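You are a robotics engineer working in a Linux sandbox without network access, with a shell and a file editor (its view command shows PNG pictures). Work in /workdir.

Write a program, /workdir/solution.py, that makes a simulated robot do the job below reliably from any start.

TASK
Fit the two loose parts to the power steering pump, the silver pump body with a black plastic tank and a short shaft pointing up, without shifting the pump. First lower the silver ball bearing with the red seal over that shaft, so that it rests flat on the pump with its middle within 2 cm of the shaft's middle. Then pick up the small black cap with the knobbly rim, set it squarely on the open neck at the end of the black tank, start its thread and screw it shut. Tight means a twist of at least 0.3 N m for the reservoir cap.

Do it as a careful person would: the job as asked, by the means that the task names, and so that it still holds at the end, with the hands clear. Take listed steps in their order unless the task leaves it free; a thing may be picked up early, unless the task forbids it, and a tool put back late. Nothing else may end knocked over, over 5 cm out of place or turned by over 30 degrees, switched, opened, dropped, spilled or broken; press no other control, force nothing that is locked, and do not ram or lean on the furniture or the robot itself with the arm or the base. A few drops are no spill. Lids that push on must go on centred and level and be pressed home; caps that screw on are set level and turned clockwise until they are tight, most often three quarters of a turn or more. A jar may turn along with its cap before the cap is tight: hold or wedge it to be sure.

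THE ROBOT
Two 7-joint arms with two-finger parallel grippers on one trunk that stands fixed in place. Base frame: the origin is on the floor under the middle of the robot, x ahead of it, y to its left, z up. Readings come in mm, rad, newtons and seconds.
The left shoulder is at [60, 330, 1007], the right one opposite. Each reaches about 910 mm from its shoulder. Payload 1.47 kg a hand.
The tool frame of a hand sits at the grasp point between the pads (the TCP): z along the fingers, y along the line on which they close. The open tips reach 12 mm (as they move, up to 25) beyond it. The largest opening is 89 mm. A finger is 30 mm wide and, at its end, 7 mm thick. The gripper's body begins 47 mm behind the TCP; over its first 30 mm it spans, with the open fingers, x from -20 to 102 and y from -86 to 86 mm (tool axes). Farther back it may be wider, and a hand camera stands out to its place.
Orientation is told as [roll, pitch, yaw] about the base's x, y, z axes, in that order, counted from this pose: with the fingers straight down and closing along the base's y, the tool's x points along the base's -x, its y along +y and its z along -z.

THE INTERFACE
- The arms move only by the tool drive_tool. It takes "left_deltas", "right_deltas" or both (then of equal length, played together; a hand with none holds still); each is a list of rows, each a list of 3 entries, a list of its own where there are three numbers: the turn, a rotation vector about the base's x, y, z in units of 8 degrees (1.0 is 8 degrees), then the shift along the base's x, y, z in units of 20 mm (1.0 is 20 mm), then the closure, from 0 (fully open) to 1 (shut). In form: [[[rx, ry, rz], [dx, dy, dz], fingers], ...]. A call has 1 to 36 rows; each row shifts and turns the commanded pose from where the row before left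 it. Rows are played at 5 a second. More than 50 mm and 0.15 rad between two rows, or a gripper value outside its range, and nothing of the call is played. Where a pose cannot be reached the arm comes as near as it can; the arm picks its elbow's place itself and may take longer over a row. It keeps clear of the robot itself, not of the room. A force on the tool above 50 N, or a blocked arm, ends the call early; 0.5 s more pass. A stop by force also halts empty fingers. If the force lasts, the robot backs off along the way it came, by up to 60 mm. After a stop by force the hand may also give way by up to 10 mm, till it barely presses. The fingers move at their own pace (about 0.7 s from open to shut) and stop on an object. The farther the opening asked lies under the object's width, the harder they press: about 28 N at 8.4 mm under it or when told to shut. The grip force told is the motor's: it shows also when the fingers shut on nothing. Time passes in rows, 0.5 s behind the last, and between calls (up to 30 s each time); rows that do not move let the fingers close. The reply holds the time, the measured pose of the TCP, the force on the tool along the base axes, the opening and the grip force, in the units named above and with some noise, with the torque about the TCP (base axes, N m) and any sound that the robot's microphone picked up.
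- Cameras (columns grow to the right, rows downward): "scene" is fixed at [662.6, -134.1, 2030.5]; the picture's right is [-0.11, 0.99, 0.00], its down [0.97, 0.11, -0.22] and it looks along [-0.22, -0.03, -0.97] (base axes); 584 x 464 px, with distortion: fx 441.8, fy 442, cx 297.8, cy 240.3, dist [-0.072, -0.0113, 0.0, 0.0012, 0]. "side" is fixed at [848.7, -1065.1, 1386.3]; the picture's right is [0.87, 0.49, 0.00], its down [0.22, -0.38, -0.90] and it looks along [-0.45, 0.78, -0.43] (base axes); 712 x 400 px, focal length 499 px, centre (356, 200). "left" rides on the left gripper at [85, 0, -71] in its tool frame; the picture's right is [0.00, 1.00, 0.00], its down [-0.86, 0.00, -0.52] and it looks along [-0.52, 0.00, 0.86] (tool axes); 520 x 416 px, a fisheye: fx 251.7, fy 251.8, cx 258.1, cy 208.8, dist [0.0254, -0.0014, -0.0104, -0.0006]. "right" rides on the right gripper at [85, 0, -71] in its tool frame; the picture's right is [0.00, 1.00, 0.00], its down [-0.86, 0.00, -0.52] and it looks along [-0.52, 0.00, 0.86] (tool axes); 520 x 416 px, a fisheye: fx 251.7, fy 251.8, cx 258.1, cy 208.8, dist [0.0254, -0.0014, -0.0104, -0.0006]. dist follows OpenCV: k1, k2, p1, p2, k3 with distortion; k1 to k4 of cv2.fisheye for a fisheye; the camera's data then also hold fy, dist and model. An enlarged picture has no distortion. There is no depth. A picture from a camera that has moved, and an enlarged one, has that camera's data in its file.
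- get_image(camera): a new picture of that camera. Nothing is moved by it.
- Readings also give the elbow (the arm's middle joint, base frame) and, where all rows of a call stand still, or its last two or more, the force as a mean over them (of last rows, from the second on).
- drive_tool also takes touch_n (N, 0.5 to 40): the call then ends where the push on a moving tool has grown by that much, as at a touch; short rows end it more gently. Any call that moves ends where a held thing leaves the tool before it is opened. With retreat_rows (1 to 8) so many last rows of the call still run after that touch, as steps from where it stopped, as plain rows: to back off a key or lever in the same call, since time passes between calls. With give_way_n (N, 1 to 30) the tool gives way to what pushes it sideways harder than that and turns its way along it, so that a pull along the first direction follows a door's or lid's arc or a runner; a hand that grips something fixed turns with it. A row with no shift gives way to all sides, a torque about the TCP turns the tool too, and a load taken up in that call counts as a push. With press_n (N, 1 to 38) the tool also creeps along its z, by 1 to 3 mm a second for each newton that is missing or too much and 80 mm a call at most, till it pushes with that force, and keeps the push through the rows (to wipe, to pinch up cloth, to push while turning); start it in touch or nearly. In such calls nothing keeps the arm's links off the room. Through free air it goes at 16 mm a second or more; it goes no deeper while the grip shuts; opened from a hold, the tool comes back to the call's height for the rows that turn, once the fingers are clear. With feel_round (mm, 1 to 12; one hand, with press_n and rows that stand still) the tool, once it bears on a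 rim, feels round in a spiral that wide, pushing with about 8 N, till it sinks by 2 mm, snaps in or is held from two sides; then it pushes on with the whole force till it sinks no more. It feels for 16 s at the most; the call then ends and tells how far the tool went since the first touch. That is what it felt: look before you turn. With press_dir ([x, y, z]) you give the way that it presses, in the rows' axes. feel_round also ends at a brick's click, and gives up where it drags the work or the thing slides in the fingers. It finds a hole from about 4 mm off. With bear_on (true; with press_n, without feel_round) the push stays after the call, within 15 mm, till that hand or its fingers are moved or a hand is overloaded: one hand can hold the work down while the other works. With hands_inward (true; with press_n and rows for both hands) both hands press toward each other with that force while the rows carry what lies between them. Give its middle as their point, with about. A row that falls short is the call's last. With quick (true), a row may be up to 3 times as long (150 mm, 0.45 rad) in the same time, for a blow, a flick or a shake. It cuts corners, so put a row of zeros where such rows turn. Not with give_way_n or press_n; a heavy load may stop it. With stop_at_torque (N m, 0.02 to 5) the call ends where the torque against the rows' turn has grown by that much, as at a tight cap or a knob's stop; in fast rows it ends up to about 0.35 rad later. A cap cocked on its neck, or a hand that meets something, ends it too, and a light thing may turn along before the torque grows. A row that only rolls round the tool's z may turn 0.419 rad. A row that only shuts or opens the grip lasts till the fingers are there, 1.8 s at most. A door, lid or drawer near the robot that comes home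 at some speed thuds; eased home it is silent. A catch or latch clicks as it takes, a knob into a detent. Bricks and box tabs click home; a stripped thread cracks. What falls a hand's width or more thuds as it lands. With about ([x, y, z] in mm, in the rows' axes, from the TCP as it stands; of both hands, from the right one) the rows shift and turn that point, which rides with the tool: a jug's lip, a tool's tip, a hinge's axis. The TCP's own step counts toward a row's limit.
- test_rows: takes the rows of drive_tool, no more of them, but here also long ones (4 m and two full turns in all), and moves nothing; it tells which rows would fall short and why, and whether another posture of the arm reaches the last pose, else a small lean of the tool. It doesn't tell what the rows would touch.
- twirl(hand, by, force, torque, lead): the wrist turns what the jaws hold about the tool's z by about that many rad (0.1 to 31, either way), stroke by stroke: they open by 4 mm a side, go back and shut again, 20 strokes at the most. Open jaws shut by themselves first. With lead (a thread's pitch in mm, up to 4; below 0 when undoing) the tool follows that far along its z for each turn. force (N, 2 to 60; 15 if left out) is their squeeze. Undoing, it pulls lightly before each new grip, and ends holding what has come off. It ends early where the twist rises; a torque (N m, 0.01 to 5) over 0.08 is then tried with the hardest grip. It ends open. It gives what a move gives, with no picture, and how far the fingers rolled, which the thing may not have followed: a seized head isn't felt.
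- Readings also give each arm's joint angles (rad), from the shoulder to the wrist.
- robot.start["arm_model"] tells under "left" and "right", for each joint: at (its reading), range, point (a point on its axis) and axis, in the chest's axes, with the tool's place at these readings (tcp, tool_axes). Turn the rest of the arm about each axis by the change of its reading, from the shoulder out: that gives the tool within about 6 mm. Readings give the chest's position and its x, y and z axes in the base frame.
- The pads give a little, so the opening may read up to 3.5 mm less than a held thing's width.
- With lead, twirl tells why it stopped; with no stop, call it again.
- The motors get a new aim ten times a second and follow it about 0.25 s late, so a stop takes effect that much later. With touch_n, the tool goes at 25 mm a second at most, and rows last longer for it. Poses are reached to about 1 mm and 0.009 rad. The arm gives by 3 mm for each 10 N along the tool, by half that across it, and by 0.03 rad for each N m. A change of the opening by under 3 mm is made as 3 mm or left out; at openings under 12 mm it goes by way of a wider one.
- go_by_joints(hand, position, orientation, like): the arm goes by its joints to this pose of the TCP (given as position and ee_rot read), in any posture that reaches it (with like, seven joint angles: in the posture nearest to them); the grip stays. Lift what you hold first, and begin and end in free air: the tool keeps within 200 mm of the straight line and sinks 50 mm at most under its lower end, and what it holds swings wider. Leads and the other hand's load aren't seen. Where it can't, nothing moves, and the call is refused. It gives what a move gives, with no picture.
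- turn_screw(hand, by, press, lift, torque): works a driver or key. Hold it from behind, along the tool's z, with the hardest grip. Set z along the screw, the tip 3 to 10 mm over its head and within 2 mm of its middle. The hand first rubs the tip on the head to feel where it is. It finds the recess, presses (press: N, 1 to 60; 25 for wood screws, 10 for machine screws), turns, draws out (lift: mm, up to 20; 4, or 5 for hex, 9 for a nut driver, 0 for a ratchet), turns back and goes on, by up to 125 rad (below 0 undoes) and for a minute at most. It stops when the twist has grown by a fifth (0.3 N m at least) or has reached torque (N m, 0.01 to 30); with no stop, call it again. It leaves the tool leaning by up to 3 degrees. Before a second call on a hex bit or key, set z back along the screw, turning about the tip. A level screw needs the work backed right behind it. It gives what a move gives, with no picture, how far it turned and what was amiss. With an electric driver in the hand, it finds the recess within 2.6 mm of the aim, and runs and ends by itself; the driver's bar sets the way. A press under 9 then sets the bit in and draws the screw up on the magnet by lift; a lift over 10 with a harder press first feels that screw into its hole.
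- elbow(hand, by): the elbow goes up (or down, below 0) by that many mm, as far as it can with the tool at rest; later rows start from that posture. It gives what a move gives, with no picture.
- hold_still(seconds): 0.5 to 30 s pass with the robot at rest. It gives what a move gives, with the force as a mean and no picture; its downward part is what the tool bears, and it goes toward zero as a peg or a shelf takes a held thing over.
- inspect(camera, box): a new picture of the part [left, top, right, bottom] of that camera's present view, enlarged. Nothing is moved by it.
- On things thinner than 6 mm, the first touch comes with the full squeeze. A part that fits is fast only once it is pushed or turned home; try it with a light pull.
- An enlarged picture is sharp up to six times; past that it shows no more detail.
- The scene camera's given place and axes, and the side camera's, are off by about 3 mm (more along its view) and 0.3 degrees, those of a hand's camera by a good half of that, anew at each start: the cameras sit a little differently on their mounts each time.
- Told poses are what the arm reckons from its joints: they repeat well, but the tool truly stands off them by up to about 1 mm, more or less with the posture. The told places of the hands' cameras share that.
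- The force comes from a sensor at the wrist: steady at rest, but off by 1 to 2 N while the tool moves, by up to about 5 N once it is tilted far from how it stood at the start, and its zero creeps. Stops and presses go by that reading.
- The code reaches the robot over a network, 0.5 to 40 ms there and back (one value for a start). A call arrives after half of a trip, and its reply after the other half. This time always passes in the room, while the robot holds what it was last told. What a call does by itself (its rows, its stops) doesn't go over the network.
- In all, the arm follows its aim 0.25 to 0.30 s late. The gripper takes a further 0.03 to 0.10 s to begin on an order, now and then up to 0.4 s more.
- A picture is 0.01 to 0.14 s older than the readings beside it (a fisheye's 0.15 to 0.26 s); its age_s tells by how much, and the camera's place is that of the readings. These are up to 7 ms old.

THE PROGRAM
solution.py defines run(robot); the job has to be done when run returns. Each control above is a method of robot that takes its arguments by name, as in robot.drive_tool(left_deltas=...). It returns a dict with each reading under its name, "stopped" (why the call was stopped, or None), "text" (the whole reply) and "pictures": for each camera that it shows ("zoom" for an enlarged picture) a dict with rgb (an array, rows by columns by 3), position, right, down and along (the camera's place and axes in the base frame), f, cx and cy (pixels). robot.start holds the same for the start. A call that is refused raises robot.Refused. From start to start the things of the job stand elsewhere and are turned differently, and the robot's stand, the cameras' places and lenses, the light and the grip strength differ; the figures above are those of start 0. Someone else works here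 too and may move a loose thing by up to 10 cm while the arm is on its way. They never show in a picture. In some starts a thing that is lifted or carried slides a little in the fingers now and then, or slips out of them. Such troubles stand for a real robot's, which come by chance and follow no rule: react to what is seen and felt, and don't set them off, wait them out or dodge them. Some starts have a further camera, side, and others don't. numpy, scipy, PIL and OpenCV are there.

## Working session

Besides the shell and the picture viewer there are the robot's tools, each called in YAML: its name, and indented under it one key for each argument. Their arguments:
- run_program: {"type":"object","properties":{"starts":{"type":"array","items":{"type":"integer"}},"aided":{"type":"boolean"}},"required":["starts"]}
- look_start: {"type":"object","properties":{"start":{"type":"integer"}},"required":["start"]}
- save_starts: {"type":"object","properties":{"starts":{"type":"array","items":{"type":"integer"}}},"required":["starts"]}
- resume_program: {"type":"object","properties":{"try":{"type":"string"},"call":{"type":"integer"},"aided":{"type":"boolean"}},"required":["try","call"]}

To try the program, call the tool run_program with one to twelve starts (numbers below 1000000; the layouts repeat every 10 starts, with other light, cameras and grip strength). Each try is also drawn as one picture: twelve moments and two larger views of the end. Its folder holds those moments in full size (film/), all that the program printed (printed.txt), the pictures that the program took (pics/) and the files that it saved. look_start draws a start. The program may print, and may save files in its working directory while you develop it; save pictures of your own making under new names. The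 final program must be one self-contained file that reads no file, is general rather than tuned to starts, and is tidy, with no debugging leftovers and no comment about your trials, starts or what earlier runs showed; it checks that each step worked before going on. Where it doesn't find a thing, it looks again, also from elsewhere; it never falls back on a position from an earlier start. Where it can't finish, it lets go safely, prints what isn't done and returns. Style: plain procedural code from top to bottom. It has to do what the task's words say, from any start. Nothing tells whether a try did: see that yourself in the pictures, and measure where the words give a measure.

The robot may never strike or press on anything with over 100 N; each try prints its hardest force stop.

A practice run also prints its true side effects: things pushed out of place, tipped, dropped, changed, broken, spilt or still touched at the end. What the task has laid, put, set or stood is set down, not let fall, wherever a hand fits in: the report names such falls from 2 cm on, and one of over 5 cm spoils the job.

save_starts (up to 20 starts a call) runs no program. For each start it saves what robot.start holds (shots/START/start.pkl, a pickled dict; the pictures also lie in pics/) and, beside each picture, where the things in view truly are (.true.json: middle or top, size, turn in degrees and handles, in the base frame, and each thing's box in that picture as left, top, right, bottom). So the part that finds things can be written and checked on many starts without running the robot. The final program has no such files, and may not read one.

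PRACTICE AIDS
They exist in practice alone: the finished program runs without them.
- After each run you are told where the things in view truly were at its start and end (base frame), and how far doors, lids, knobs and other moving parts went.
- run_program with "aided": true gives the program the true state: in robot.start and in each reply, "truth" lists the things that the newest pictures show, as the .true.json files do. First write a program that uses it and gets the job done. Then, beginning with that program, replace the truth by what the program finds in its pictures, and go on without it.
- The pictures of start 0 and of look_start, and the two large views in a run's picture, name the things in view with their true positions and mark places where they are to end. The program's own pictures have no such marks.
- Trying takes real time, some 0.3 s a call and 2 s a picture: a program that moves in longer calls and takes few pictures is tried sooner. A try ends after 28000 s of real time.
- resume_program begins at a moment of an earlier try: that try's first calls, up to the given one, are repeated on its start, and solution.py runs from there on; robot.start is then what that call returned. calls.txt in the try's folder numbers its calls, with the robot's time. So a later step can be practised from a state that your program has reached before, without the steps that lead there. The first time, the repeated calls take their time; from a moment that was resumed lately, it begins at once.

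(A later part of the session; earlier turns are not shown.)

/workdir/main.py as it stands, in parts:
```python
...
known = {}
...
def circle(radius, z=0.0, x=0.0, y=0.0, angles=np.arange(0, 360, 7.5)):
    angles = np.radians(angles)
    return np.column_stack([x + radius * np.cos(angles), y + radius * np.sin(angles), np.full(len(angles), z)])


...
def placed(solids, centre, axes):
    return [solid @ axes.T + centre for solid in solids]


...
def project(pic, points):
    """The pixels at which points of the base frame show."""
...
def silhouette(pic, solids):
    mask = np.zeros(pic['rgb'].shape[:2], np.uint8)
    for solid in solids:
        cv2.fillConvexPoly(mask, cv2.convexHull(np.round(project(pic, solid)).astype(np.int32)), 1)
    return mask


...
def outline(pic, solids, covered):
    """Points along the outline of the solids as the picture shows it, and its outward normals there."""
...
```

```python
                normals = np.vstack([normals * sign for _, normals, sign in traced])
                if len(points) < 12:
                    continue
                pixels = project(pic, points)
                if reach is None:
                    spread = slack[:2].max() * pic['f'] / distance(centre, pic['position'])
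                    miss, weight = normals @ best_shift(coarse, pixels, normals, spread), np.full(len(pixels), 0.05)
                else:
                    miss, weight = nearest_edges(fine, pixels, normals, reach)
                turns = [np.cross(np.radians(axis), points - middle) for axis in (guess[:, 0], guess[:, 1], axes[:, 2])]
                effects = [((project(pic, points + nudge) - pixels) * normals).sum(1) for nudge in (X, Y, Z, *turns)]
                equations.append(np.column_stack([*effects, miss, weight]))
            if not equations:
                break
            table = np.vstack(equations)
            effects, miss, weight = table[:, :6], table[:, 6], table[:, 7]
            pull = 0.2 * effects.T * weight
            change += np.linalg.solve(pull @ effects + np.diag(slack**-2), pull @ miss - change / slack**2)
        else:
            if weight.mean() > best[0]:
                best = weight.mean(), middle, axes
    return best


# ---------------------------------------------------------------- spotting things in a wide picture

def plan_view(pic, image, height):
    return sample(image, project(pic, np.dstack([AREA, np.full(AREA.shape[:2], height)])))


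def spot_pump(pic):
    """The likeliest poses of the pump, by the outline of its black tank."""
    image = np.log(brightness(pic['rgb']) + 0.1)
    heights = range(750, 1100, 50)
    fields = [slopes(plan_view(pic, image, height), 2.0)[::2, ::2] @ [1, 1j] for height in heights]
    fields = fft.fft2([field / (np.abs(field) + 0.3) for field in fields])
    found = []
    for yaw in range(0, 360, 8):
        shape = np.ones(AREA.shape[:2], np.float32)
        for solid in placed(TANK, ZERO, turned(Z, yaw)):
            cv2.fillConvexPoly(shape, cv2.convexHull(np.round(solid[:, 1::-1] / CELL + 80).astype(np.int32)), 0)
        edges = np.roll(slopes(shape, 1.5)[::2, ::2] @ [1, 1j], (-40, -40), (0, 1))
        scores = fft.ifft2(fields * fft.fft2(edges).conj()).real / np.abs(edges).sum()
        level, row, column = np.unravel_index(scores.argmax(), scores.shape)
        found.append((scores.max(), np.append(AREA[2 * row, 2 * column], heights[level]), turned(Z, yaw)))
    return [(seat, axes) for _, seat, axes in sorted(found, key=lambda entry: -entry[0])[:6]]


def spot_bearing(pic):
    """The place of the clearest red ring of the seal's size, on the bench or on the pump."""
    image = cv2.GaussianBlur(redness(pic['rgb']), (0, 0), 0.7)
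    found = []
    for height in bench() + np.array([15, 55, 95]):
        plan = plan_view(pic, image, height)
        inner, ring, outer = (np.array([np.roll(plan, np.round(point[:2] / CELL).astype(int), (0, 1))
                                        for point in circle(radius)[::3]]) for radius in (9, 22, 35))
        _, score, _, (column, row) = cv2.minMaxLoc(np.sort(ring - np.maximum(inner, outer), 0)[3])
        place = np.append(AREA[row, column], height - 7)
        if score > 0.012 and (height < bench() + 20 or rise_needed(place[None] - 40 * Z, 15, -99) > 0):
            found.append(place)
    return found


def spot_cap(pic):
    """The places of dark patches of the cap's size, lying flat or standing on its rim."""
    height = bench() + 15
    plan = plan_view(pic, brightness(pic['rgb']), height)
    pump = plan_view(pic, cv2.dilate(silhouette(pic, pump_solids()), np.ones((3, 3), np.uint8)), height)
    around = cv2.morphologyEx(plan, cv2.MORPH_CLOSE, np.ones((23, 23), np.uint8))
    dark = ((plan < 0.5 * around) & (plan > 0) & (around > 0.35) & (pump == 0)).astype(np.uint8)
    _, labels, sizes, _ = cv2.connectedComponentsWithStats(cv2.morphologyEx(dark, cv2.MORPH_OPEN, np.ones((3, 3), np.uint8)))
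    return [np.append(AREA[labels == label].mean(0), height - 7) for label, size in enumerate(sizes)
            if 30 <= size[2:4].max() * CELL <= 75 and size[4] * CELL**2 >= 350]


# ---------------------------------------------------------------- the arms

def note(reply):
    known.update({name: value for name, value in reply.items() if name.startswith(HANDS)})
    return reply


def pose(hand):
    axes = Rotation.from_euler('xyz', known[hand + '_ee_rot']).as_matrix() @ REST_AXES
    return np.array(known[hand + '_position'], float), axes


def carried(hand, at):
    """Where a point of the tool frame is now."""
    tcp, axes = pose(hand)
    return tcp + axes @ at


def tool_axes(heading, lean):
    """Fingers down with the camera towards heading; a positive lean swings them away from that side."""
    return turned(Z, heading) @ turned(Y, lean) @ np.diag([1.0, -1.0, -1.0])


def outward(hand, point):
    return azimuth(point - known[hand + ' shoulder'])


def wrist_roll(hand, tcp, axes):
    """How far the camera's side is turned from facing away from the shoulder."""
    return wrapped(azimuth(np.cross(Z, axes[:, 1])) - outward(hand, tcp))


def strain(hand, tcp, axes):
    """A cost for a pose that is near the end of the arm's reach; 100 or more beyond it."""
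    x, y, z = axes.T @ (tcp - known[hand + ' shoulder']) - 247 * Z
    stretch, roll = np.hypot(np.hypot(x, y) - 76, z), abs(wrist_roll(hand, tcp, axes))
    beyond = max(stretch - FULL_STRETCH, roll - 130, 0)
    return max(stretch - 600, 0) / 20 + (roll / 90)**2 + (100 + beyond if beyond else 0)


def bench():
    return known['seat'][2] - SEAT_HEIGHT


def pump_solids():
    return placed(TANK + BODY, known['seat'], known['pump axes'])


def note_pump(seat, axes):
    known['seat'], known['pump axes'] = seat, axes
    solids = pump_solids() + ([post(32, 0, BEARING['height']) + seat] if known.get('bearing on') else [])
    known['obstacles'] = [(ConvexHull(solid[:, :2]).equations, solid[:, 2].max()) for solid in solids]


def rise_needed(points, margin, floor):
    """How much higher the points must be to clear the pump by margin and the bench by floor."""
    if 'seat' not in known:
        return 0.0
    rise = bench() + floor - points[:, 2].min()
    for sides, top in known['obstacles']:
        over = (points[:, :2] @ sides[:, :2].T + sides[:, 2]).max(1) < margin
        rise = max(rise, top + margin - points[over, 2].min(initial=np.inf))
    return max(rise, 0.0)


def crowding(points):
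    """A cost for coming near the pump; 100 or more for meeting it or the bench."""
    return sum(cost for margin, cost in ((1, 100), (6, 4), (14, 2)) if rise_needed(points, margin, 0) > 0)


def closure(opening):
    return float(1 - min(opening / OPEN, 1))


def follow(robot, hand, poses, opening, step=30, turn=7.5, **options):
    """Drives from each pose to the next; False if something stopped the hand."""
    rows = []
    for (start, axes), (end, then) in zip(poses, poses[1:]):
        swing = Rotation.from_matrix(then @ axes.T).as_rotvec(degrees=True)
        count = int(np.ceil(max(distance(start, end) / step, np.linalg.norm(swing) / turn) - 0.001))
        if count:
            rows += [[(swing / 8 / count).tolist(), ((end - start) / 20 / count).tolist(), closure(opening)]] * count
    return not any(note(robot.drive_tool(**{hand + '_deltas': rows[first:first + 36]}, **options))['stopped']
                   for first in range(0, len(rows), 36))


def straight_to(hand, target, axes, at, step):
    """Poses that take the tool's point at straight to target, and keep the wrist off its stop."""
    tcp, now = pose(hand)
    start, end = tcp + now @ at, target - axes @ at
    yaw = (wrist_roll(hand, end, axes) - wrist_roll(hand, tcp, now)
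           + wrapped(outward(hand, end) - outward(hand, tcp)))
    rest = Rotation.from_matrix(turned(Z, -yaw) @ axes @ now.T).as_rotvec(degrees=True)
    count = int(max(distance(start, target) / step, np.hypot(yaw, np.linalg.norm(rest)) / 7)) + 1
    poses = []
    for share in np.linspace(0, 1, count + 1):
        between = turned(Z, yaw * share) @ turned(rest, share) @ now
        poses.append((start + share * (target - start) - between @ at, between))
    return poses


def move(robot, hand, target, axes, opening, at=ZERO, step=20, **options):
    return follow(robot, hand, straight_to(hand, target, axes, at, step), opening, 40, **options)


def shift(robot, hand, by, opening, step=15, **options):
    tcp, axes = pose(hand)
    return move(robot, hand, tcp + by, axes, opening, step=step, **options)


def travel(robot, hand, target, axes, opening, at=ZERO, load=None, floor=110):
    """Moves over the pump and at least floor above the bench; True if the hand got there."""
    points = hand_points(known[hand + '_opening']) if load is None else load
    poses = straight_to(hand, target, axes, at, 30 if load is None else 20)
    rises = [rise_needed(points @ there.T + tcp, 8, floor) for tcp, there in poses]
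    raised = [(tcp + Z * max(rises[max(i - 1, 0):i + 2]), there) for i, (tcp, there) in enumerate(poses)]
    return (follow(robot, hand, [poses[0], *raised, poses[-1]], opening, 42 if load is None else 28)
            and distance(carried(hand, at), target) < 6)


def set_fingers(robot, hand, opening, rows=2, **options):
    note(robot.drive_tool(**{hand + '_deltas': [[[0, 0, 0], [0, 0, 0], closure(opening)]] * rows}, **options))


def holds(hand, part):
    return -4.5 < known[hand + '_opening'] - part['width'] < 3


def park(robot, hand):
    """Takes the empty hand up and back, out of the cameras' way."""
    place, axes = known[hand + ' shoulder'] + [290, 0, 170], tool_axes(0, -10)
    if distance(pose(hand)[0], place) < 10:
        return
    if 'seat' in known and pose(hand)[0][2] < bench() + 130:
        shift(robot, hand, Z * (bench() + 150 - pose(hand)[0][2]), known[hand + '_opening'], 25)
    travel(robot, hand, place, axes, OPEN, floor=130)


# ---------------------------------------------------------------- looking

def corrected(pic, hand):
    return dict(pic, position=np.array(pic['position']) + pose(hand)[1] @ known.get(hand + ' lens error', ZERO))


def close_up(robot, hand, target, half):
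    """An enlarged picture from the hand's camera of what lies within half of target."""
    note(robot.hold_still(seconds=0.5))
    camera = dict(robot.start['pictures'][hand], position=carried(hand, LENS))
    camera['right'], camera['down'], camera['along'] = LENS_AXES @ pose(hand)[1].T
    reach = min(camera['f'] * half / distance(target, camera['position']), 150)
    middle = np.clip(project(camera, target), reach, np.array(camera['rgb'].shape[1::-1]) - reach)
    corners = np.concatenate([middle - reach, middle + reach]).astype(int).tolist()
    return corrected(robot.inspect(camera=hand, box=corners)['pictures']['zoom'], hand)


def bring_camera(robot, hand, target, away, heading=None, sight=-Z):
    """Brings the hand's camera to look at target along sight, from that far away."""
    eye, slanted = target - away * unit(sight), turned(np.cross(unit(sight), Z), 57.3)
    headings = (outward(hand, target),) if heading is None else (heading, heading - 30, heading + 30)
    options = [(slanted @ tool_axes(side, lean), abs(lean + 25) / 10 + abs(side - headings[0]) / 10)
               for side in headings for lean in (-25, -35, -45)]
    axes, _ = min(options, key=lambda option: option[1] + strain(hand, eye - option[0] @ LENS, option[0]))
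    travel(robot, hand, eye, axes, OPEN, LENS, floor=60)


def calibrate(robot, hand):
    """Measures where the camera truly sits on the hand, from the open fingers against the bench."""
    side = np.sign(known[hand + ' shoulder'][1])
    for ahead, aside in ((0, 250), (40, 210), (-30, 300)):
        target = known['seat'] + known['pump axes'] @ (55 * Y) + [ahead, side * aside, -SEAT_HEIGHT]
        bring_camera(robot, hand, target, 240, -90 * side)
        pic = close_up(robot, hand, carried(hand, [15, 0, 5]), 62)
        tcp, axes = pose(hand)
        share, seen, _ = fit([pic], FINGERS_MODEL, tcp, [axes], (3, 3, 3, .2, .2, .2), placed(FINGER_ROOTS, tcp, axes))
        if share > 0.6:
            known[hand + ' lens error'] = axes.T @ (tcp - seen)
            return


def nearer_hand(point):
    return min(HANDS, key=lambda hand: distance(point, known[hand + ' shoulder']))


def wide_pictures(robot, near):
    """Pictures of the bench, each from somewhere else, with the hands out of the way."""
    for hand in HANDS:
        park(robot, hand)
    yield robot.get_image(camera='scene')['pictures']['scene']
    level = bench() if 'seat' in known else known['left shoulder'][2] - 120
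    for x, y in (near[:2], (620, -130), (620, 130), (620, -450), (620, 450)):
        hand = nearer_hand(np.array([x, y, level]))
        bring_camera(robot, hand, np.array([x, y, level]), 380)
        note(robot.hold_still(seconds=0.5))
        yield corrected(robot.get_image(camera=hand)['pictures'][hand], hand)
        for hand in HANDS:
            park(robot, hand)
    if 'side' in robot.start['pictures']:
        yield robot.get_image(camera='side')['pictures']['side']


def fit_tank(pic, seat, axes, slack):
    return fit([pic], TANK_MODEL, seat, [axes], (slack, slack, 2 * slack, .05, .05, 5), placed(BODY[:-1], seat, axes))


def find_pump(robot):
    """Notes the pump's pose: first from its tank in a wide picture, then from its shaft close up."""
    for pic in wide_pictures(robot, known.get('seat', 620 * X)):
        share, seat, axes = max((fit_tank(pic, *guess, 20) for guess in spot_pump(pic)), key=lambda found: found[0])
        if share < 0.42:
            continue
        hand, middle = nearer_hand(seat), seat + axes @ [10, 55, -20]
        bring_camera(robot, hand, middle, 330)
        share, seat, axes = fit_tank(close_up(robot, hand, middle, 150), seat, axes, 15)
        if share < 0.3:
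            continue
        note_pump(seat, axes)
        for other in sorted(HANDS, key=lambda name: name == hand):
            if other + ' lens error' not in known:
                park(robot, HANDS[other == 'left'])
                calibrate(robot, other)
        if measure_shaft(robot, hand):
            return
    raise RuntimeError('the pump was not found')


def measure_shaft(robot, hand):
    bring_camera(robot, hand, known['seat'], 200)
    pic = close_up(robot, hand, known['seat'], 60)
    share, seat, axes = fit([pic], SHAFT_MODEL, known['seat'], [known['pump axes']], (8, 8, 8, .05, .05, 3))
    if share > 0.4:
        note_pump(seat, axes)
    return share > 0.4


def measure_neck(robot, hand):
    """The middle of the neck's mouth and the way into it, or None."""
    mouth, (across, out, _) = known['seat'] + known['pump axes'] @ NECK, known['pump axes'].T
    across = across * np.sign(across @ (mouth - known[hand + ' shoulder']))
    axes, pics = np.column_stack([Z, np.cross(-out, Z), -out]), []
    for slant in (-0.1, 0.65):
        bring_camera(robot, hand, mouth, 195, azimuth(-out), slant * across - Z)
        pics.append(close_up(robot, hand, mouth, 40))
    share, mouth, axes = fit(pics, NECK_MODEL, mouth, [axes], (5, 5, 1, 3, .05, .05), placed(NECK_ROOT, mouth, axes))
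    return (mouth, axes[:, 2]) if share > 0.4 else None


def examine(robot, hand, part, place):
    """The pose of the part that is thought to be at place, or None if it isn't there."""
    hidden = pump_solids() if part is CAP else ()
    bring_camera(robot, hand, place, 240)
    pics = [close_up(robot, hand, place, 75)]
    flat = [tool_axes(spin, 0) for spin in part['spins']]
    share, centre, axes = fit(pics, part['model'], place, flat, (20, 20, 15, .1, .1, 30), hidden)
    if share > 0.65 and abs(centre[2] - bench() - part['height'] / 2) < 4:
        return centre, axes
    bring_camera(robot, hand, place, 240, sight=turned(Z, outward(hand, place)) @ (0.45 * X) - Z)
    pics.append(close_up(robot, hand, place, 75))
    if part is CAP:
        centre, leans = place * [1, 1, 0] + Z * (bench() + 22), (90,)
    else:
        leans = (25,)
    guesses = flat + [tool_axes(heading, lean) @ turned(Z, spin) for lean in leans
                      for heading in range(0, 360 if lean < 90 else 180, 30) for spin in part['spins'][:2]]
    share, centre, axes = fit(pics, part['model'], centre, guesses, (15, 15, 15, 15, 15, 30), hidden)
    return (centre, axes) if share > 0.42 else None


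def find_part(robot, part, near, hand=None):
    """The pose of a loose part, looked for from the place near outwards."""
    tried = []
    for pic in wide_pictures(robot, near):
        places = spot_cap(pic) if part is CAP else spot_bearing(pic)
        for place in sorted(places, key=lambda place: distance(place, near))[:3]:
            looker = hand or nearer_hand(place)
            if distance(place, known[looker + ' shoulder']) > 880 or sum(distance(place, p) < 15 for p in tried) > 1:
                continue
            tried.append(place)
            park(robot, HANDS[looker == 'left'])
            found = examine(robot, looker, part, place)
            if found:
                return found
    raise RuntimeError(f'the {part["name"]} was not found')


# ---------------------------------------------------------------- picking up and setting down
# A hold is the part's middle in the tool frame, and its slant.

def nominal_hold(part, slant):
    """The hold with the fingers' leading corner just short of the part's lower face."""
    side = np.sign(slant)
    corner = np.array([15 * side, 0, fingertip(part['width'])])
    return corner + turned(Y, slant) @ [-side * 0.35 * (45 - abs(slant)), 0, 1.5 - part['height'] / 2], slant


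def load_points(part, hold):
    at, slant = hold
    disc = post(part['width'] / 2, -part['height'] / 2, part['height'] / 2)
    return np.vstack([hand_points(part['width']), *placed([disc], at, turned(Y, slant))])


def ways_to_hold(hand, centre, face, hold, points, liked):
    """The tool's axes all round a part whose z is along face, each with its cost."""
    at, slant = hold
    level = tool_axes(azimuth(face), -np.degrees(np.arccos(np.clip(-face[2], -1, 1))))
    for spin in range(0, 360, 15):
        axes = level @ turned(Z, spin) @ turned(Y, -slant)
        tcp = centre - axes @ at
        cost = strain(hand, tcp, axes) + 20 * abs(axes[2, 1]) + distance(axes[:, 1], liked[:, 1])
        if cost < 100 and axes[2, 2] < 0 < axes[2, 0] + 0.8 and abs(axes[2, 1]) < 0.6:
            yield cost + crowding(points @ axes.T + tcp), axes


def plan_grip(hands, part, centre, faces, slants, liked):
    """The best hand, tool axes and hold for picking the part up."""
    points, plans = hand_points(part['width'] + 15), []
    for hand in hands:
        for face in faces:
            for slant, extra in slants.items():
                hold = nominal_hold(part, slant)
                plans += [(cost + extra, hand, axes, hold)
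                          for cost, axes in ways_to_hold(hand, centre, face, hold, points, liked(hand))]
    cost, *plan = min(plans, key=lambda plan: plan[0], default=(100,))
    if cost >= 100:
        raise RuntimeError(f'the {part["name"]} lies where no hand can take it')
    return plan


def pick_up(robot, hand, part, centre, lying, axes, hold):
    """Looks once more from just above the part, grips it and lifts it; False if it isn't in the hand."""
    at, wide = hold[0], part['width'] + 15
    if not travel(robot, hand, centre + 40 * Z, axes, wide, at):
        return False
    pic = close_up(robot, hand, centre, part['width'] / 2 + 28)
    hidden = placed(hand_solids(wide)[:4], *pose(hand)) + (pump_solids() if part is CAP else [])
    share, seen, _ = fit([pic], part['model'], centre, [lying], (5, 5, 0.7, .1, .1, 30), hidden)
    if share < 0.3 or distance(seen, centre) > 12:
        return False
    move(robot, hand, seen + 20 * Z, axes, wide, at)
    if not move(robot, hand, seen, axes, wide, at, 4, touch_n=5):
        if carried(hand, at)[2] > seen[2] + 6:
            return False
        shift(robot, hand, 3 * Z, wide)
    set_fingers(robot, hand, SHUT, 1)
    if holds(hand, part):
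        shift(robot, hand, 22 * Z, SHUT, 8)
    if not holds(hand, part):
        set_fingers(robot, hand, wide)
    return known[hand + '_opening'] < wide - 5


def measure_hold(robot, hand, part, hold):
    """The hold as the hand's camera shows it, or None if it doesn't."""
    pic = close_up(robot, hand, carried(hand, hold[0]), part['width'] / 2 + 20)
    tcp, axes = pose(hand)
    hidden = placed(hand_solids(known[hand + '_opening'])[:4], tcp, axes)
    for pivots in ((0,), (-20, 20, -45, 45, -70, 70)):
        guesses = [axes @ turned(Y, hold[1] + pivot) @ turned(Z, spin) for pivot in pivots for spin in part['spins']]
        share, centre, lying = fit([pic], part['model'], tcp + axes @ hold[0], guesses, (8, 8, 8, 12, 12, 30), hidden)
        at, face = axes.T @ (centre - tcp), axes.T @ lying[:, 2]
        if share > (0.55 if len(pivots) == 1 else 0.4) and abs(at[1]) < 3:
            return at * [1, 0, 1], np.degrees(np.arctan2(face[0], face[2]))
    return None


def set_down(robot, hand, part, hold, place, heading, on_rim=False):
    """Sets the held part on the bench at place, flat if the hand can lean that way, and lets go."""
    at, slant = hold
    tips = (90, -90, 0, 180) if on_rim else (0, 180, 90, -90) if part is CAP else (0,)
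    tip = min(tips, key=lambda tip: max(abs(wrapped(slant - tip) + 18) - 52, 0))
    axes = tool_axes(heading, np.clip(wrapped(slant - tip), -70, 34))
    points = load_points(part, hold)
    rest = place * [1, 1, 0] + Z * (bench() - ((points - at) @ axes.T)[:, 2].min())
    travel(robot, hand, rest + 14 * Z, axes, SHUT, at, points, 12)
    if holds(hand, part):
        move(robot, hand, rest - 15 * Z, axes, SHUT, at, 2, touch_n=2.5)
    set_fingers(robot, hand, part['width'] + 5, 6)
    set_fingers(robot, hand, part['width'] + 15, 1)
    shift(robot, hand, 50 * Z, part['width'] + 15)


# ---------------------------------------------------------------- the bearing

def is_seated(centre, axes):
    off = centre - known['seat'] - Z * BEARING['height'] / 2
    return np.hypot(off[0], off[1]) < 7 and abs(off[2]) < 3 and axes[2, 2] < -np.cos(np.radians(6))


def lower_onto_shaft(robot, hand, hold):
    """Carries the bearing over the shaft and lowers it; returns its hold if the hand still has it."""
    rest = known['seat'] + Z * BEARING['height'] / 2
    above = rest + Z * (SHAFT_TOP + 9)
    for _ in range(6):
        seen = measure_hold(robot, hand, BEARING, hold) if holds(hand, BEARING) else None
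        if seen is None:
            break
        hold, points = seen, load_points(BEARING, seen)
        ways = ways_to_hold(hand, rest, -Z, hold, hand_points(BEARING['width'] + 12), pose(hand)[1])
        cost, axes = min(ways, key=lambda way: way[0], default=(100, None))
        if cost >= 100:
            break
        if distance(carried(hand, hold[0]), above) > 12 or distance(pose(hand)[1], axes) > 0.4:
            travel(robot, hand, above, axes, SHUT, hold[0], points, 20)
            continue
        move(robot, hand, above - 4 * Z, axes, SHUT, hold[0])
        touched = not move(robot, hand, rest - 6 * Z, axes, SHUT, hold[0], 4, touch_n=4)
        if not holds(hand, BEARING) or touched and carried(hand, hold[0])[2] < rest[2] + 2.5:
            set_fingers(robot, hand, BEARING['width'] + 12)
            shift(robot, hand, 60 * Z, BEARING['width'] + 12)
            break
        move(robot, hand, above, axes, SHUT, hold[0], 10)
    return hold if holds(hand, BEARING) else None


def bearing_is_on(robot, hand):
    rest = known['seat'] + Z * BEARING['height'] / 2
    bring_camera(robot, hand, rest, 190, sight=turned(Z, outward(hand, rest)) @ (0.4 * X) - Z)
    pic = close_up(robot, hand, rest, 55)
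    share, centre, axes = fit([pic], BEARING['model'], rest, [tool_axes(0, 0)], (6, 6, 6, 10, 10, 1))
    return share > 0.5 and is_seated(centre, axes)


def fit_bearing(robot):
    near, home = known['seat'], None
    for _ in range(8):
        centre, lying = find_part(robot, BEARING, near)
        if is_seated(centre, lying):
            return
        near = centre
        home = centre if home is None else home
        hands = [hand for hand in HANDS if distance(known['seat'], known[hand + ' shoulder']) < 850]
        hand, axes, hold = plan_grip(hands, BEARING, centre, [lying[:, 2]], BEARING['slants'],
                                     lambda hand: tool_axes(outward(hand, known['seat']), 0))
        park(robot, HANDS[hand == 'left'])
        if not pick_up(robot, hand, BEARING, centre, lying, axes, hold):
            continue
        hold = lower_onto_shaft(robot, hand, hold)
        if hold:
            set_down(robot, hand, BEARING, hold, home, outward(hand, home))
        elif bearing_is_on(robot, hand):
            return
        find_pump(robot)
    raise RuntimeError('the bearing would not go onto the shaft')


# ---------------------------------------------------------------- the cap

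def steady_pump(robot, hand):
    """Presses the shut fingers on the tank and leaves them there, so that the pump can't shift."""
    spot, points = known['seat'] + known['pump axes'] @ TANK_TOP, hand_points(SHUT)
    at = np.array([-15, 0, fingertip(SHUT)])
    options = [tool_axes(outward(hand, spot) + side, lean) for lean in (-12, -20, -28, -36, -44) for side in (0, -20, 20)]
    axes = min(options, key=lambda axes: strain(hand, spot - axes @ at, axes) + 5 * (1 + axes[2, 2])
               + crowding((points - at) @ axes.T + spot + 18 * Z))
    if not travel(robot, hand, spot + 22 * Z, axes, SHUT, at):
        return False
    if move(robot, hand, spot - 10 * Z, axes, SHUT, at, 3, touch_n=3):
        return False
    set_fingers(robot, hand, SHUT, 8, press_n=20, press_dir=[0, 0, -1], bear_on=True)
    return True


def screwing_axes(inward, slant, roll):
    return turned(inward, roll) @ tool_axes(azimuth(inward), slant - 90)


def can_screw(hand, hold, mouth, inward):
    """Whether the cap, held so, can be turned on the neck without the hand meeting tank or bench."""
    at, slant = hold
    for roll in (-SWING, SWING):
        axes = screwing_axes(inward, slant, roll)
        tcp = mouth - inward * CAP['height'] / 2 - axes @ at
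        points = hand_points(CAP['width'] + 10) @ axes.T + tcp
        low = points[points[:, 2] < known['seat'][2] + 8]
        if strain(hand, tcp, axes) >= 100 or points[:, 2].min() < bench() + 4 or ((low - mouth) @ inward).max() > 3:
            return False
    return True


def turn_cap(robot, hand, pivot, inward, angle, opening, turn, **options):
    """Turns the hand about the neck, clockwise for a positive angle; False if it was stopped."""
    tcp, axes = pose(hand)
    turns = [turned(inward, share) for share in np.linspace(0, angle, int(abs(angle) / turn) + 2)]
    return follow(robot, hand, [(pivot + r @ (tcp - pivot), r @ axes) for r in turns], opening, **options)


def twist(robot, hand, inward):
    note(robot.hold_still(seconds=0.5))
    return -float(inward @ known[hand + '_torque'])


def start_thread(robot, hand, hold, mouth, inward):
    """Sets the cap on the neck and turns it till it withstands a pull.

    Returns 'started', 'refused' if the thread took at no try, or 'slipped'; and the hold.
    """
    on_neck, tries = mouth - inward * CAP['height'] / 2, 0
    for _ in range(5):
        if tries == 2 or not can_screw(hand, hold, mouth, inward):
            break
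        axes = screwing_axes(inward, hold[1], -SWING)
        travel(robot, hand, on_neck - 45 * inward, axes, SHUT, hold[0], load_points(CAP, hold), 8)
        seen = measure_hold(robot, hand, CAP, hold) if holds(hand, CAP) else None
        if seen is None:
            return 'slipped', hold
        hold = seen
        if not can_screw(hand, hold, mouth, inward):
            break
        axes = screwing_axes(inward, hold[1], -SWING)
        move(robot, hand, on_neck - 14 * inward, axes, SHUT, hold[0], 10)
        move(robot, hand, on_neck - 7 * inward, axes, SHUT, hold[0], 4)
        if not holds(hand, CAP):
            break
        move(robot, hand, on_neck + inward, axes, SHUT, hold[0], 2, touch_n=6)
        free = turn_cap(robot, hand, carried(hand, hold[0]), inward, 2 * SWING, SHUT, 4, stop_at_torque=0.3)
        before = carried(hand, hold[0])
        shift(robot, hand, -5 * inward, SHUT, 1.3)
        note(robot.hold_still(seconds=0.5))
        if not holds(hand, CAP):
            break
        if free and (before - carried(hand, hold[0])) @ inward < 3:
            shift(robot, hand, 4 * inward, SHUT, 2)
            return 'started', hold
        turn_cap(robot, hand, carried(hand, hold[0]), inward, -2 * SWING - 8, SHUT, 5)
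        shift(robot, hand, -15 * inward, SHUT, 3, touch_n=8)
        tries += 1
    return 'refused' if tries == 2 else 'slipped', hold


def tighten(robot, hand, centre, inward):
    """Turns the cap on the neck stroke by stroke; True once it has borne enough twist."""
    (at, slant), wide = nominal_hold(CAP, 25), CAP['width'] + 12
    axes, tight = screwing_axes(inward, slant, -SWING), False
    if distance(carried(hand, at), centre) > 30:
        travel(robot, hand, centre - 45 * inward, axes, wide, at)
    set_fingers(robot, hand, wide, 1)
    for _ in range(12):
        move(robot, hand, centre, axes, wide, at, 10)
        set_fingers(robot, hand, SHUT, 1)
        gripped = holds(hand, CAP)
        stopped = gripped and not turn_cap(robot, hand, centre, inward, 2 * SWING, SHUT, 2, stop_at_torque=TIGHT)
        loaded = twist(robot, hand, inward)
        centre = centre + inward * ((carried(hand, at) - centre) @ inward)
        set_fingers(robot, hand, wide, 1)
        tight = stopped and loaded - twist(robot, hand, inward) > ENOUGH
        if tight or not gripped:
            break
    move(robot, hand, centre - 50 * inward, screwing_axes(inward, slant, 0), wide, at, 12)
    return tight


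def cap_on_neck(centre, axes):
    out = known['pump axes'][:, 1]
    on_neck = known['seat'] + known['pump axes'] @ NECK + out * CAP['height'] / 2
    return distance(centre, on_neck) < 7 and abs(axes[:, 2] @ out) > np.cos(np.radians(8))


def cap_is_on(robot, hand, centre, inward):
    bring_camera(robot, hand, centre, 195, azimuth(inward))
    guesses = [tool_axes(azimuth(inward), -90) @ turned(Z, spin) for spin in CAP['spins']]
    pic = close_up(robot, hand, centre, 45)
    share, centre, axes = fit([pic], CAP['model'], centre, guesses, (4, 4, 2, 5, 5, 30), pump_solids())
    return share > 0.4 and cap_on_neck(centre, axes)


def fit_cap(robot):
    out = known['pump axes'][:, 1]
    near = known['seat'] + known['pump axes'] @ NECK + 60 * out
    hand = min(HANDS, key=lambda hand: strain(hand, near, screwing_axes(-out, 25, 0)))
    helper, home, turn_over = HANDS[hand == 'left'], None, False
    liked = tool_axes(azimuth(-out), 0)
    for _ in range(12):
        centre, lying = find_part(robot, CAP, near, hand)
        near, inward = centre, -known['pump axes'][:, 1]
        home = centre if home is None else home
        if cap_on_neck(centre, lying):
            if not steady_pump(robot, helper):
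                find_pump(robot)
                continue
        else:
            slants = {-65: 0} if turn_over and abs(lying[2, 2]) < 0.5 else CAP['slants']
            _, axes, hold = plan_grip([hand], CAP, centre, [lying[:, 2], -lying[:, 2]], slants, lambda _: liked)
            turn_over, outcome = False, 'slipped'
            if hold[1] > 0:
                neck = measure_neck(robot, hand) if steady_pump(robot, helper) else None
                if neck is None:
                    find_pump(robot)
                    continue
                mouth, inward = neck
            if not pick_up(robot, hand, CAP, centre, lying, axes, hold):
                continue
            if hold[1] > 0:
                outcome, hold = start_thread(robot, hand, hold, mouth, inward)
            if outcome != 'started':
                turn_over = outcome == 'refused'
                if holds(hand, CAP):
                    set_down(robot, hand, CAP, hold, home, azimuth(inward), turn_over)
                    near = home
                else:
                    near = carried(hand, hold[0])
                    shift(robot, hand, -20 * pose(hand)[1][:, 2], known[hand + '_opening'])
                continue
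            centre = carried(hand, hold[0])
        if tighten(robot, hand, centre, inward) and cap_is_on(robot, hand, centre, inward):
            return
        near = centre
    raise RuntimeError('the cap could not be screwed tight')


# ---------------------------------------------------------------- the job

def let_go(robot):
    """Lowers whatever is still held until it touches, opens, and takes both hands away."""
    for hand in HANDS:
        if 'seat' in known and known[hand + '_grip_force'] > 10 and known[hand + '_opening'] > 5:
            shift(robot, hand, Z * (bench() - pose(hand)[0][2]), SHUT, 4, touch_n=3)
            set_fingers(robot, hand, known[hand + '_opening'] + 14)
        park(robot, hand)


def run(robot):
    known.clear()
    note(robot.start)
    for hand in HANDS:
        shoulder = robot.start['arm_model'][hand]['point'][1]
        known[hand + ' shoulder'] = robot.start['chest position'] + shoulder @ np.array(robot.start['chest axes'])
    left_to_do = ['the bearing is not on the shaft', 'the cap is not screwed shut']
    try:
        find_pump(robot)
        fit_bearing(robot)
        left_to_do.pop(0)
        known['bearing on'] = True
        note_pump(known['seat'], known['pump axes'])
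        fit_cap(robot)
        left_to_do.pop(0)
    except (RuntimeError, robot.Refused) as trouble:
        print('Stopped:', trouble)
    try:
        let_go(robot)
    except robot.Refused as trouble:
        left_to_do.append(f'the hands may not be clear ({trouble})')
    if left_to_do:
        print('Not done: ' + '; '.join(left_to_do) + '.')
    else:
        print('Done: the bearing rests on the pump round the shaft, and the cap is tight.')
```

```text
New file created successfully at /workdir/main.py
```

```bash
cd /workdir; cat > dev.py <<'EOF'


# ======== development wrapper (not part of the final program)
import sys as _sys, time as _time, functools as _ft
np.set_printoptions(suppress=True, precision=1, linewidth=200)
_log = open('log.txt', 'w'); _depth = [0]; _T = {'t': 0}; _n = [0]
def _say(*a): print('  ' * _depth[0], *a, file=_log, flush=True)
def _short(v):
    if isinstance(v, np.ndarray): return str(v[:, 2].round(2).tolist()) if v.shape == (3, 3) else str(v) if v.size <= 3 else '[..]'
    if isinstance(v, (tuple, list)): return '(' + ', '.join(_short(x) for x in v[:5]) + ')'
    if isinstance(v, dict): return v.get('name', '{}')
    if isinstance(v, (float, np.floating)): return f'{v:.2f}'
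    return str(v) if isinstance(v, (str, int, bool, np.bool_, type(None))) else '_'
def _trace(name, quiet=False):
    f = globals()[name]
    def g(*a, **k):
        if not quiet: _say(f'{_T["t"]:.0f}s #{_n[0]}', name, *[s for s in map(_short, a) if s not in ('_', '{}')])
        _depth[0] += 1
        try: r = f(*a, **k)
        finally: _depth[0] -= 1
        if r is not None: _say(' ' + name, '->', _short(r))
        return r
    globals()[name] = g
for _name in 'find_pump calibrate measure_neck examine find_part pick_up set_down lower_onto_shaft bearing_is_on steady_pump start_thread tighten cap_is_on'.split(): _trace(_name)
for _name in 'spot_cap spot_bearing plan_grip measure_hold twist'.split(): _trace(_name, True)
_fit = fit; _k = [0]
def fit(pics, model, centre, guesses, slack, hidden=()):
    t = _time.time(); r = _fit(pics, model, centre, guesses, slack, hidden)
    if pics[0].get('dist') is None:
        _k[0] += 1; ims = []
        for pic in pics:
            im = (255 * (pic['rgb'] / 255.) ** 0.65).astype(np.uint8).copy()
            for solids, sign in model[1]:
                P, n = outline(pic, placed(solids, r[1], r[2]), cv2.dilate(silhouette(pic, hidden), np.ones((9, 9), np.uint8)))
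                for u, v in project(pic, P): cv2.circle(im, (int(u * 16), int(v * 16)), 14, (0, 255, 0), -1, cv2.LINE_AA, 4)
            ims.append(cv2.resize(im, (400, 400), interpolation=cv2.INTER_AREA))
        cv2.imwrite(f'fit{_k[0]:02d}.jpg', np.hstack(ims)[:, :, ::-1])
        _say(f'fit{_k[0]:02d} {r[0]:.2f}', r[1], 'moved', r[1] - centre, _short(r[2]), f'{_time.time() - t:.1f}s')
    return r
class _Spy:
    def __init__(self, robot): self.r = robot; self.start = robot.start; self.Refused = robot.Refused
    def __getattr__(self, name):
        def call(**k):
            r = getattr(self.r, name)(**k); _n[0] += 1; _T['t'] = r.get('time_s', _T['t'])
            if r.get('truth'): _T.update({t['name']: t for t in r['truth']})
            h = 'left' if 'left_deltas' in k else 'right'
            extra = [l[:160] for l in r['text'].split('\n') if not l.startswith(('time_s', 'left', 'right', 'chest'))] if name == 'drive_tool' else []
            opts = {o: v for o, v in k.items() if 'deltas' not in o}
            if name == 'drive_tool' and (extra or opts or VERBOSE):
                _say('.', _n[0], h, opts, r[h + '_position'], 'F', r[h + '_force'], 'T', r[h + '_torque'], 'op', r[h + '_opening'], extra)
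            if name == 'drive_tool': _T['q' + h] = np.maximum(_T.get('q' + h, 0), np.abs(r[h + '_joint angles']))
            if 'HOOK' in globals(): HOOK(self.r, name, k, r)
            return r
        return call
VERBOSE = False
_run = run
def run(robot):
    _run(_Spy(robot)); _say('lens', known.get('left lens error'), known.get('right lens error'), 'qmax', _T.get('qleft'), _T.get('qright'))
EOF
cat main.py dev.py > solution.py; python3 -c "import solution"; rm -f log.txt
```

```text
(no output)
```

run_program:
  starts: [1]
  aided: true

```text
start 1: the program ran to its end; ended at 927 s after 713 calls; force stops 0; side effects: none; picture: runs/028_start1/film.png
truly, at the start (base frame, mm): sealed ball bearing middle [595.0, -276.0, 868.0], turned -139.0 degrees; power steering pump middle [696.0, -6.0, 900.0], turned 0.0 degrees; reservoir cap middle [620.0, 270.0, 867.0], turned -90.0 degrees
truly, at the end (base frame, mm): sealed ball bearing middle [675.0, -73.0, 948.0], turned -130.0 degrees; power steering pump middle [695.0, -5.0, 900.0], turned 1.0 degrees
truly, parts that move: pump shaft turns from 0 (shut) to 360 (open) degrees: 0 at the start, 0 to 0 on the way, -0 at the end
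Stopped: the cap lies where no hand can take it
Not done: the cap is not screwed shut.
```

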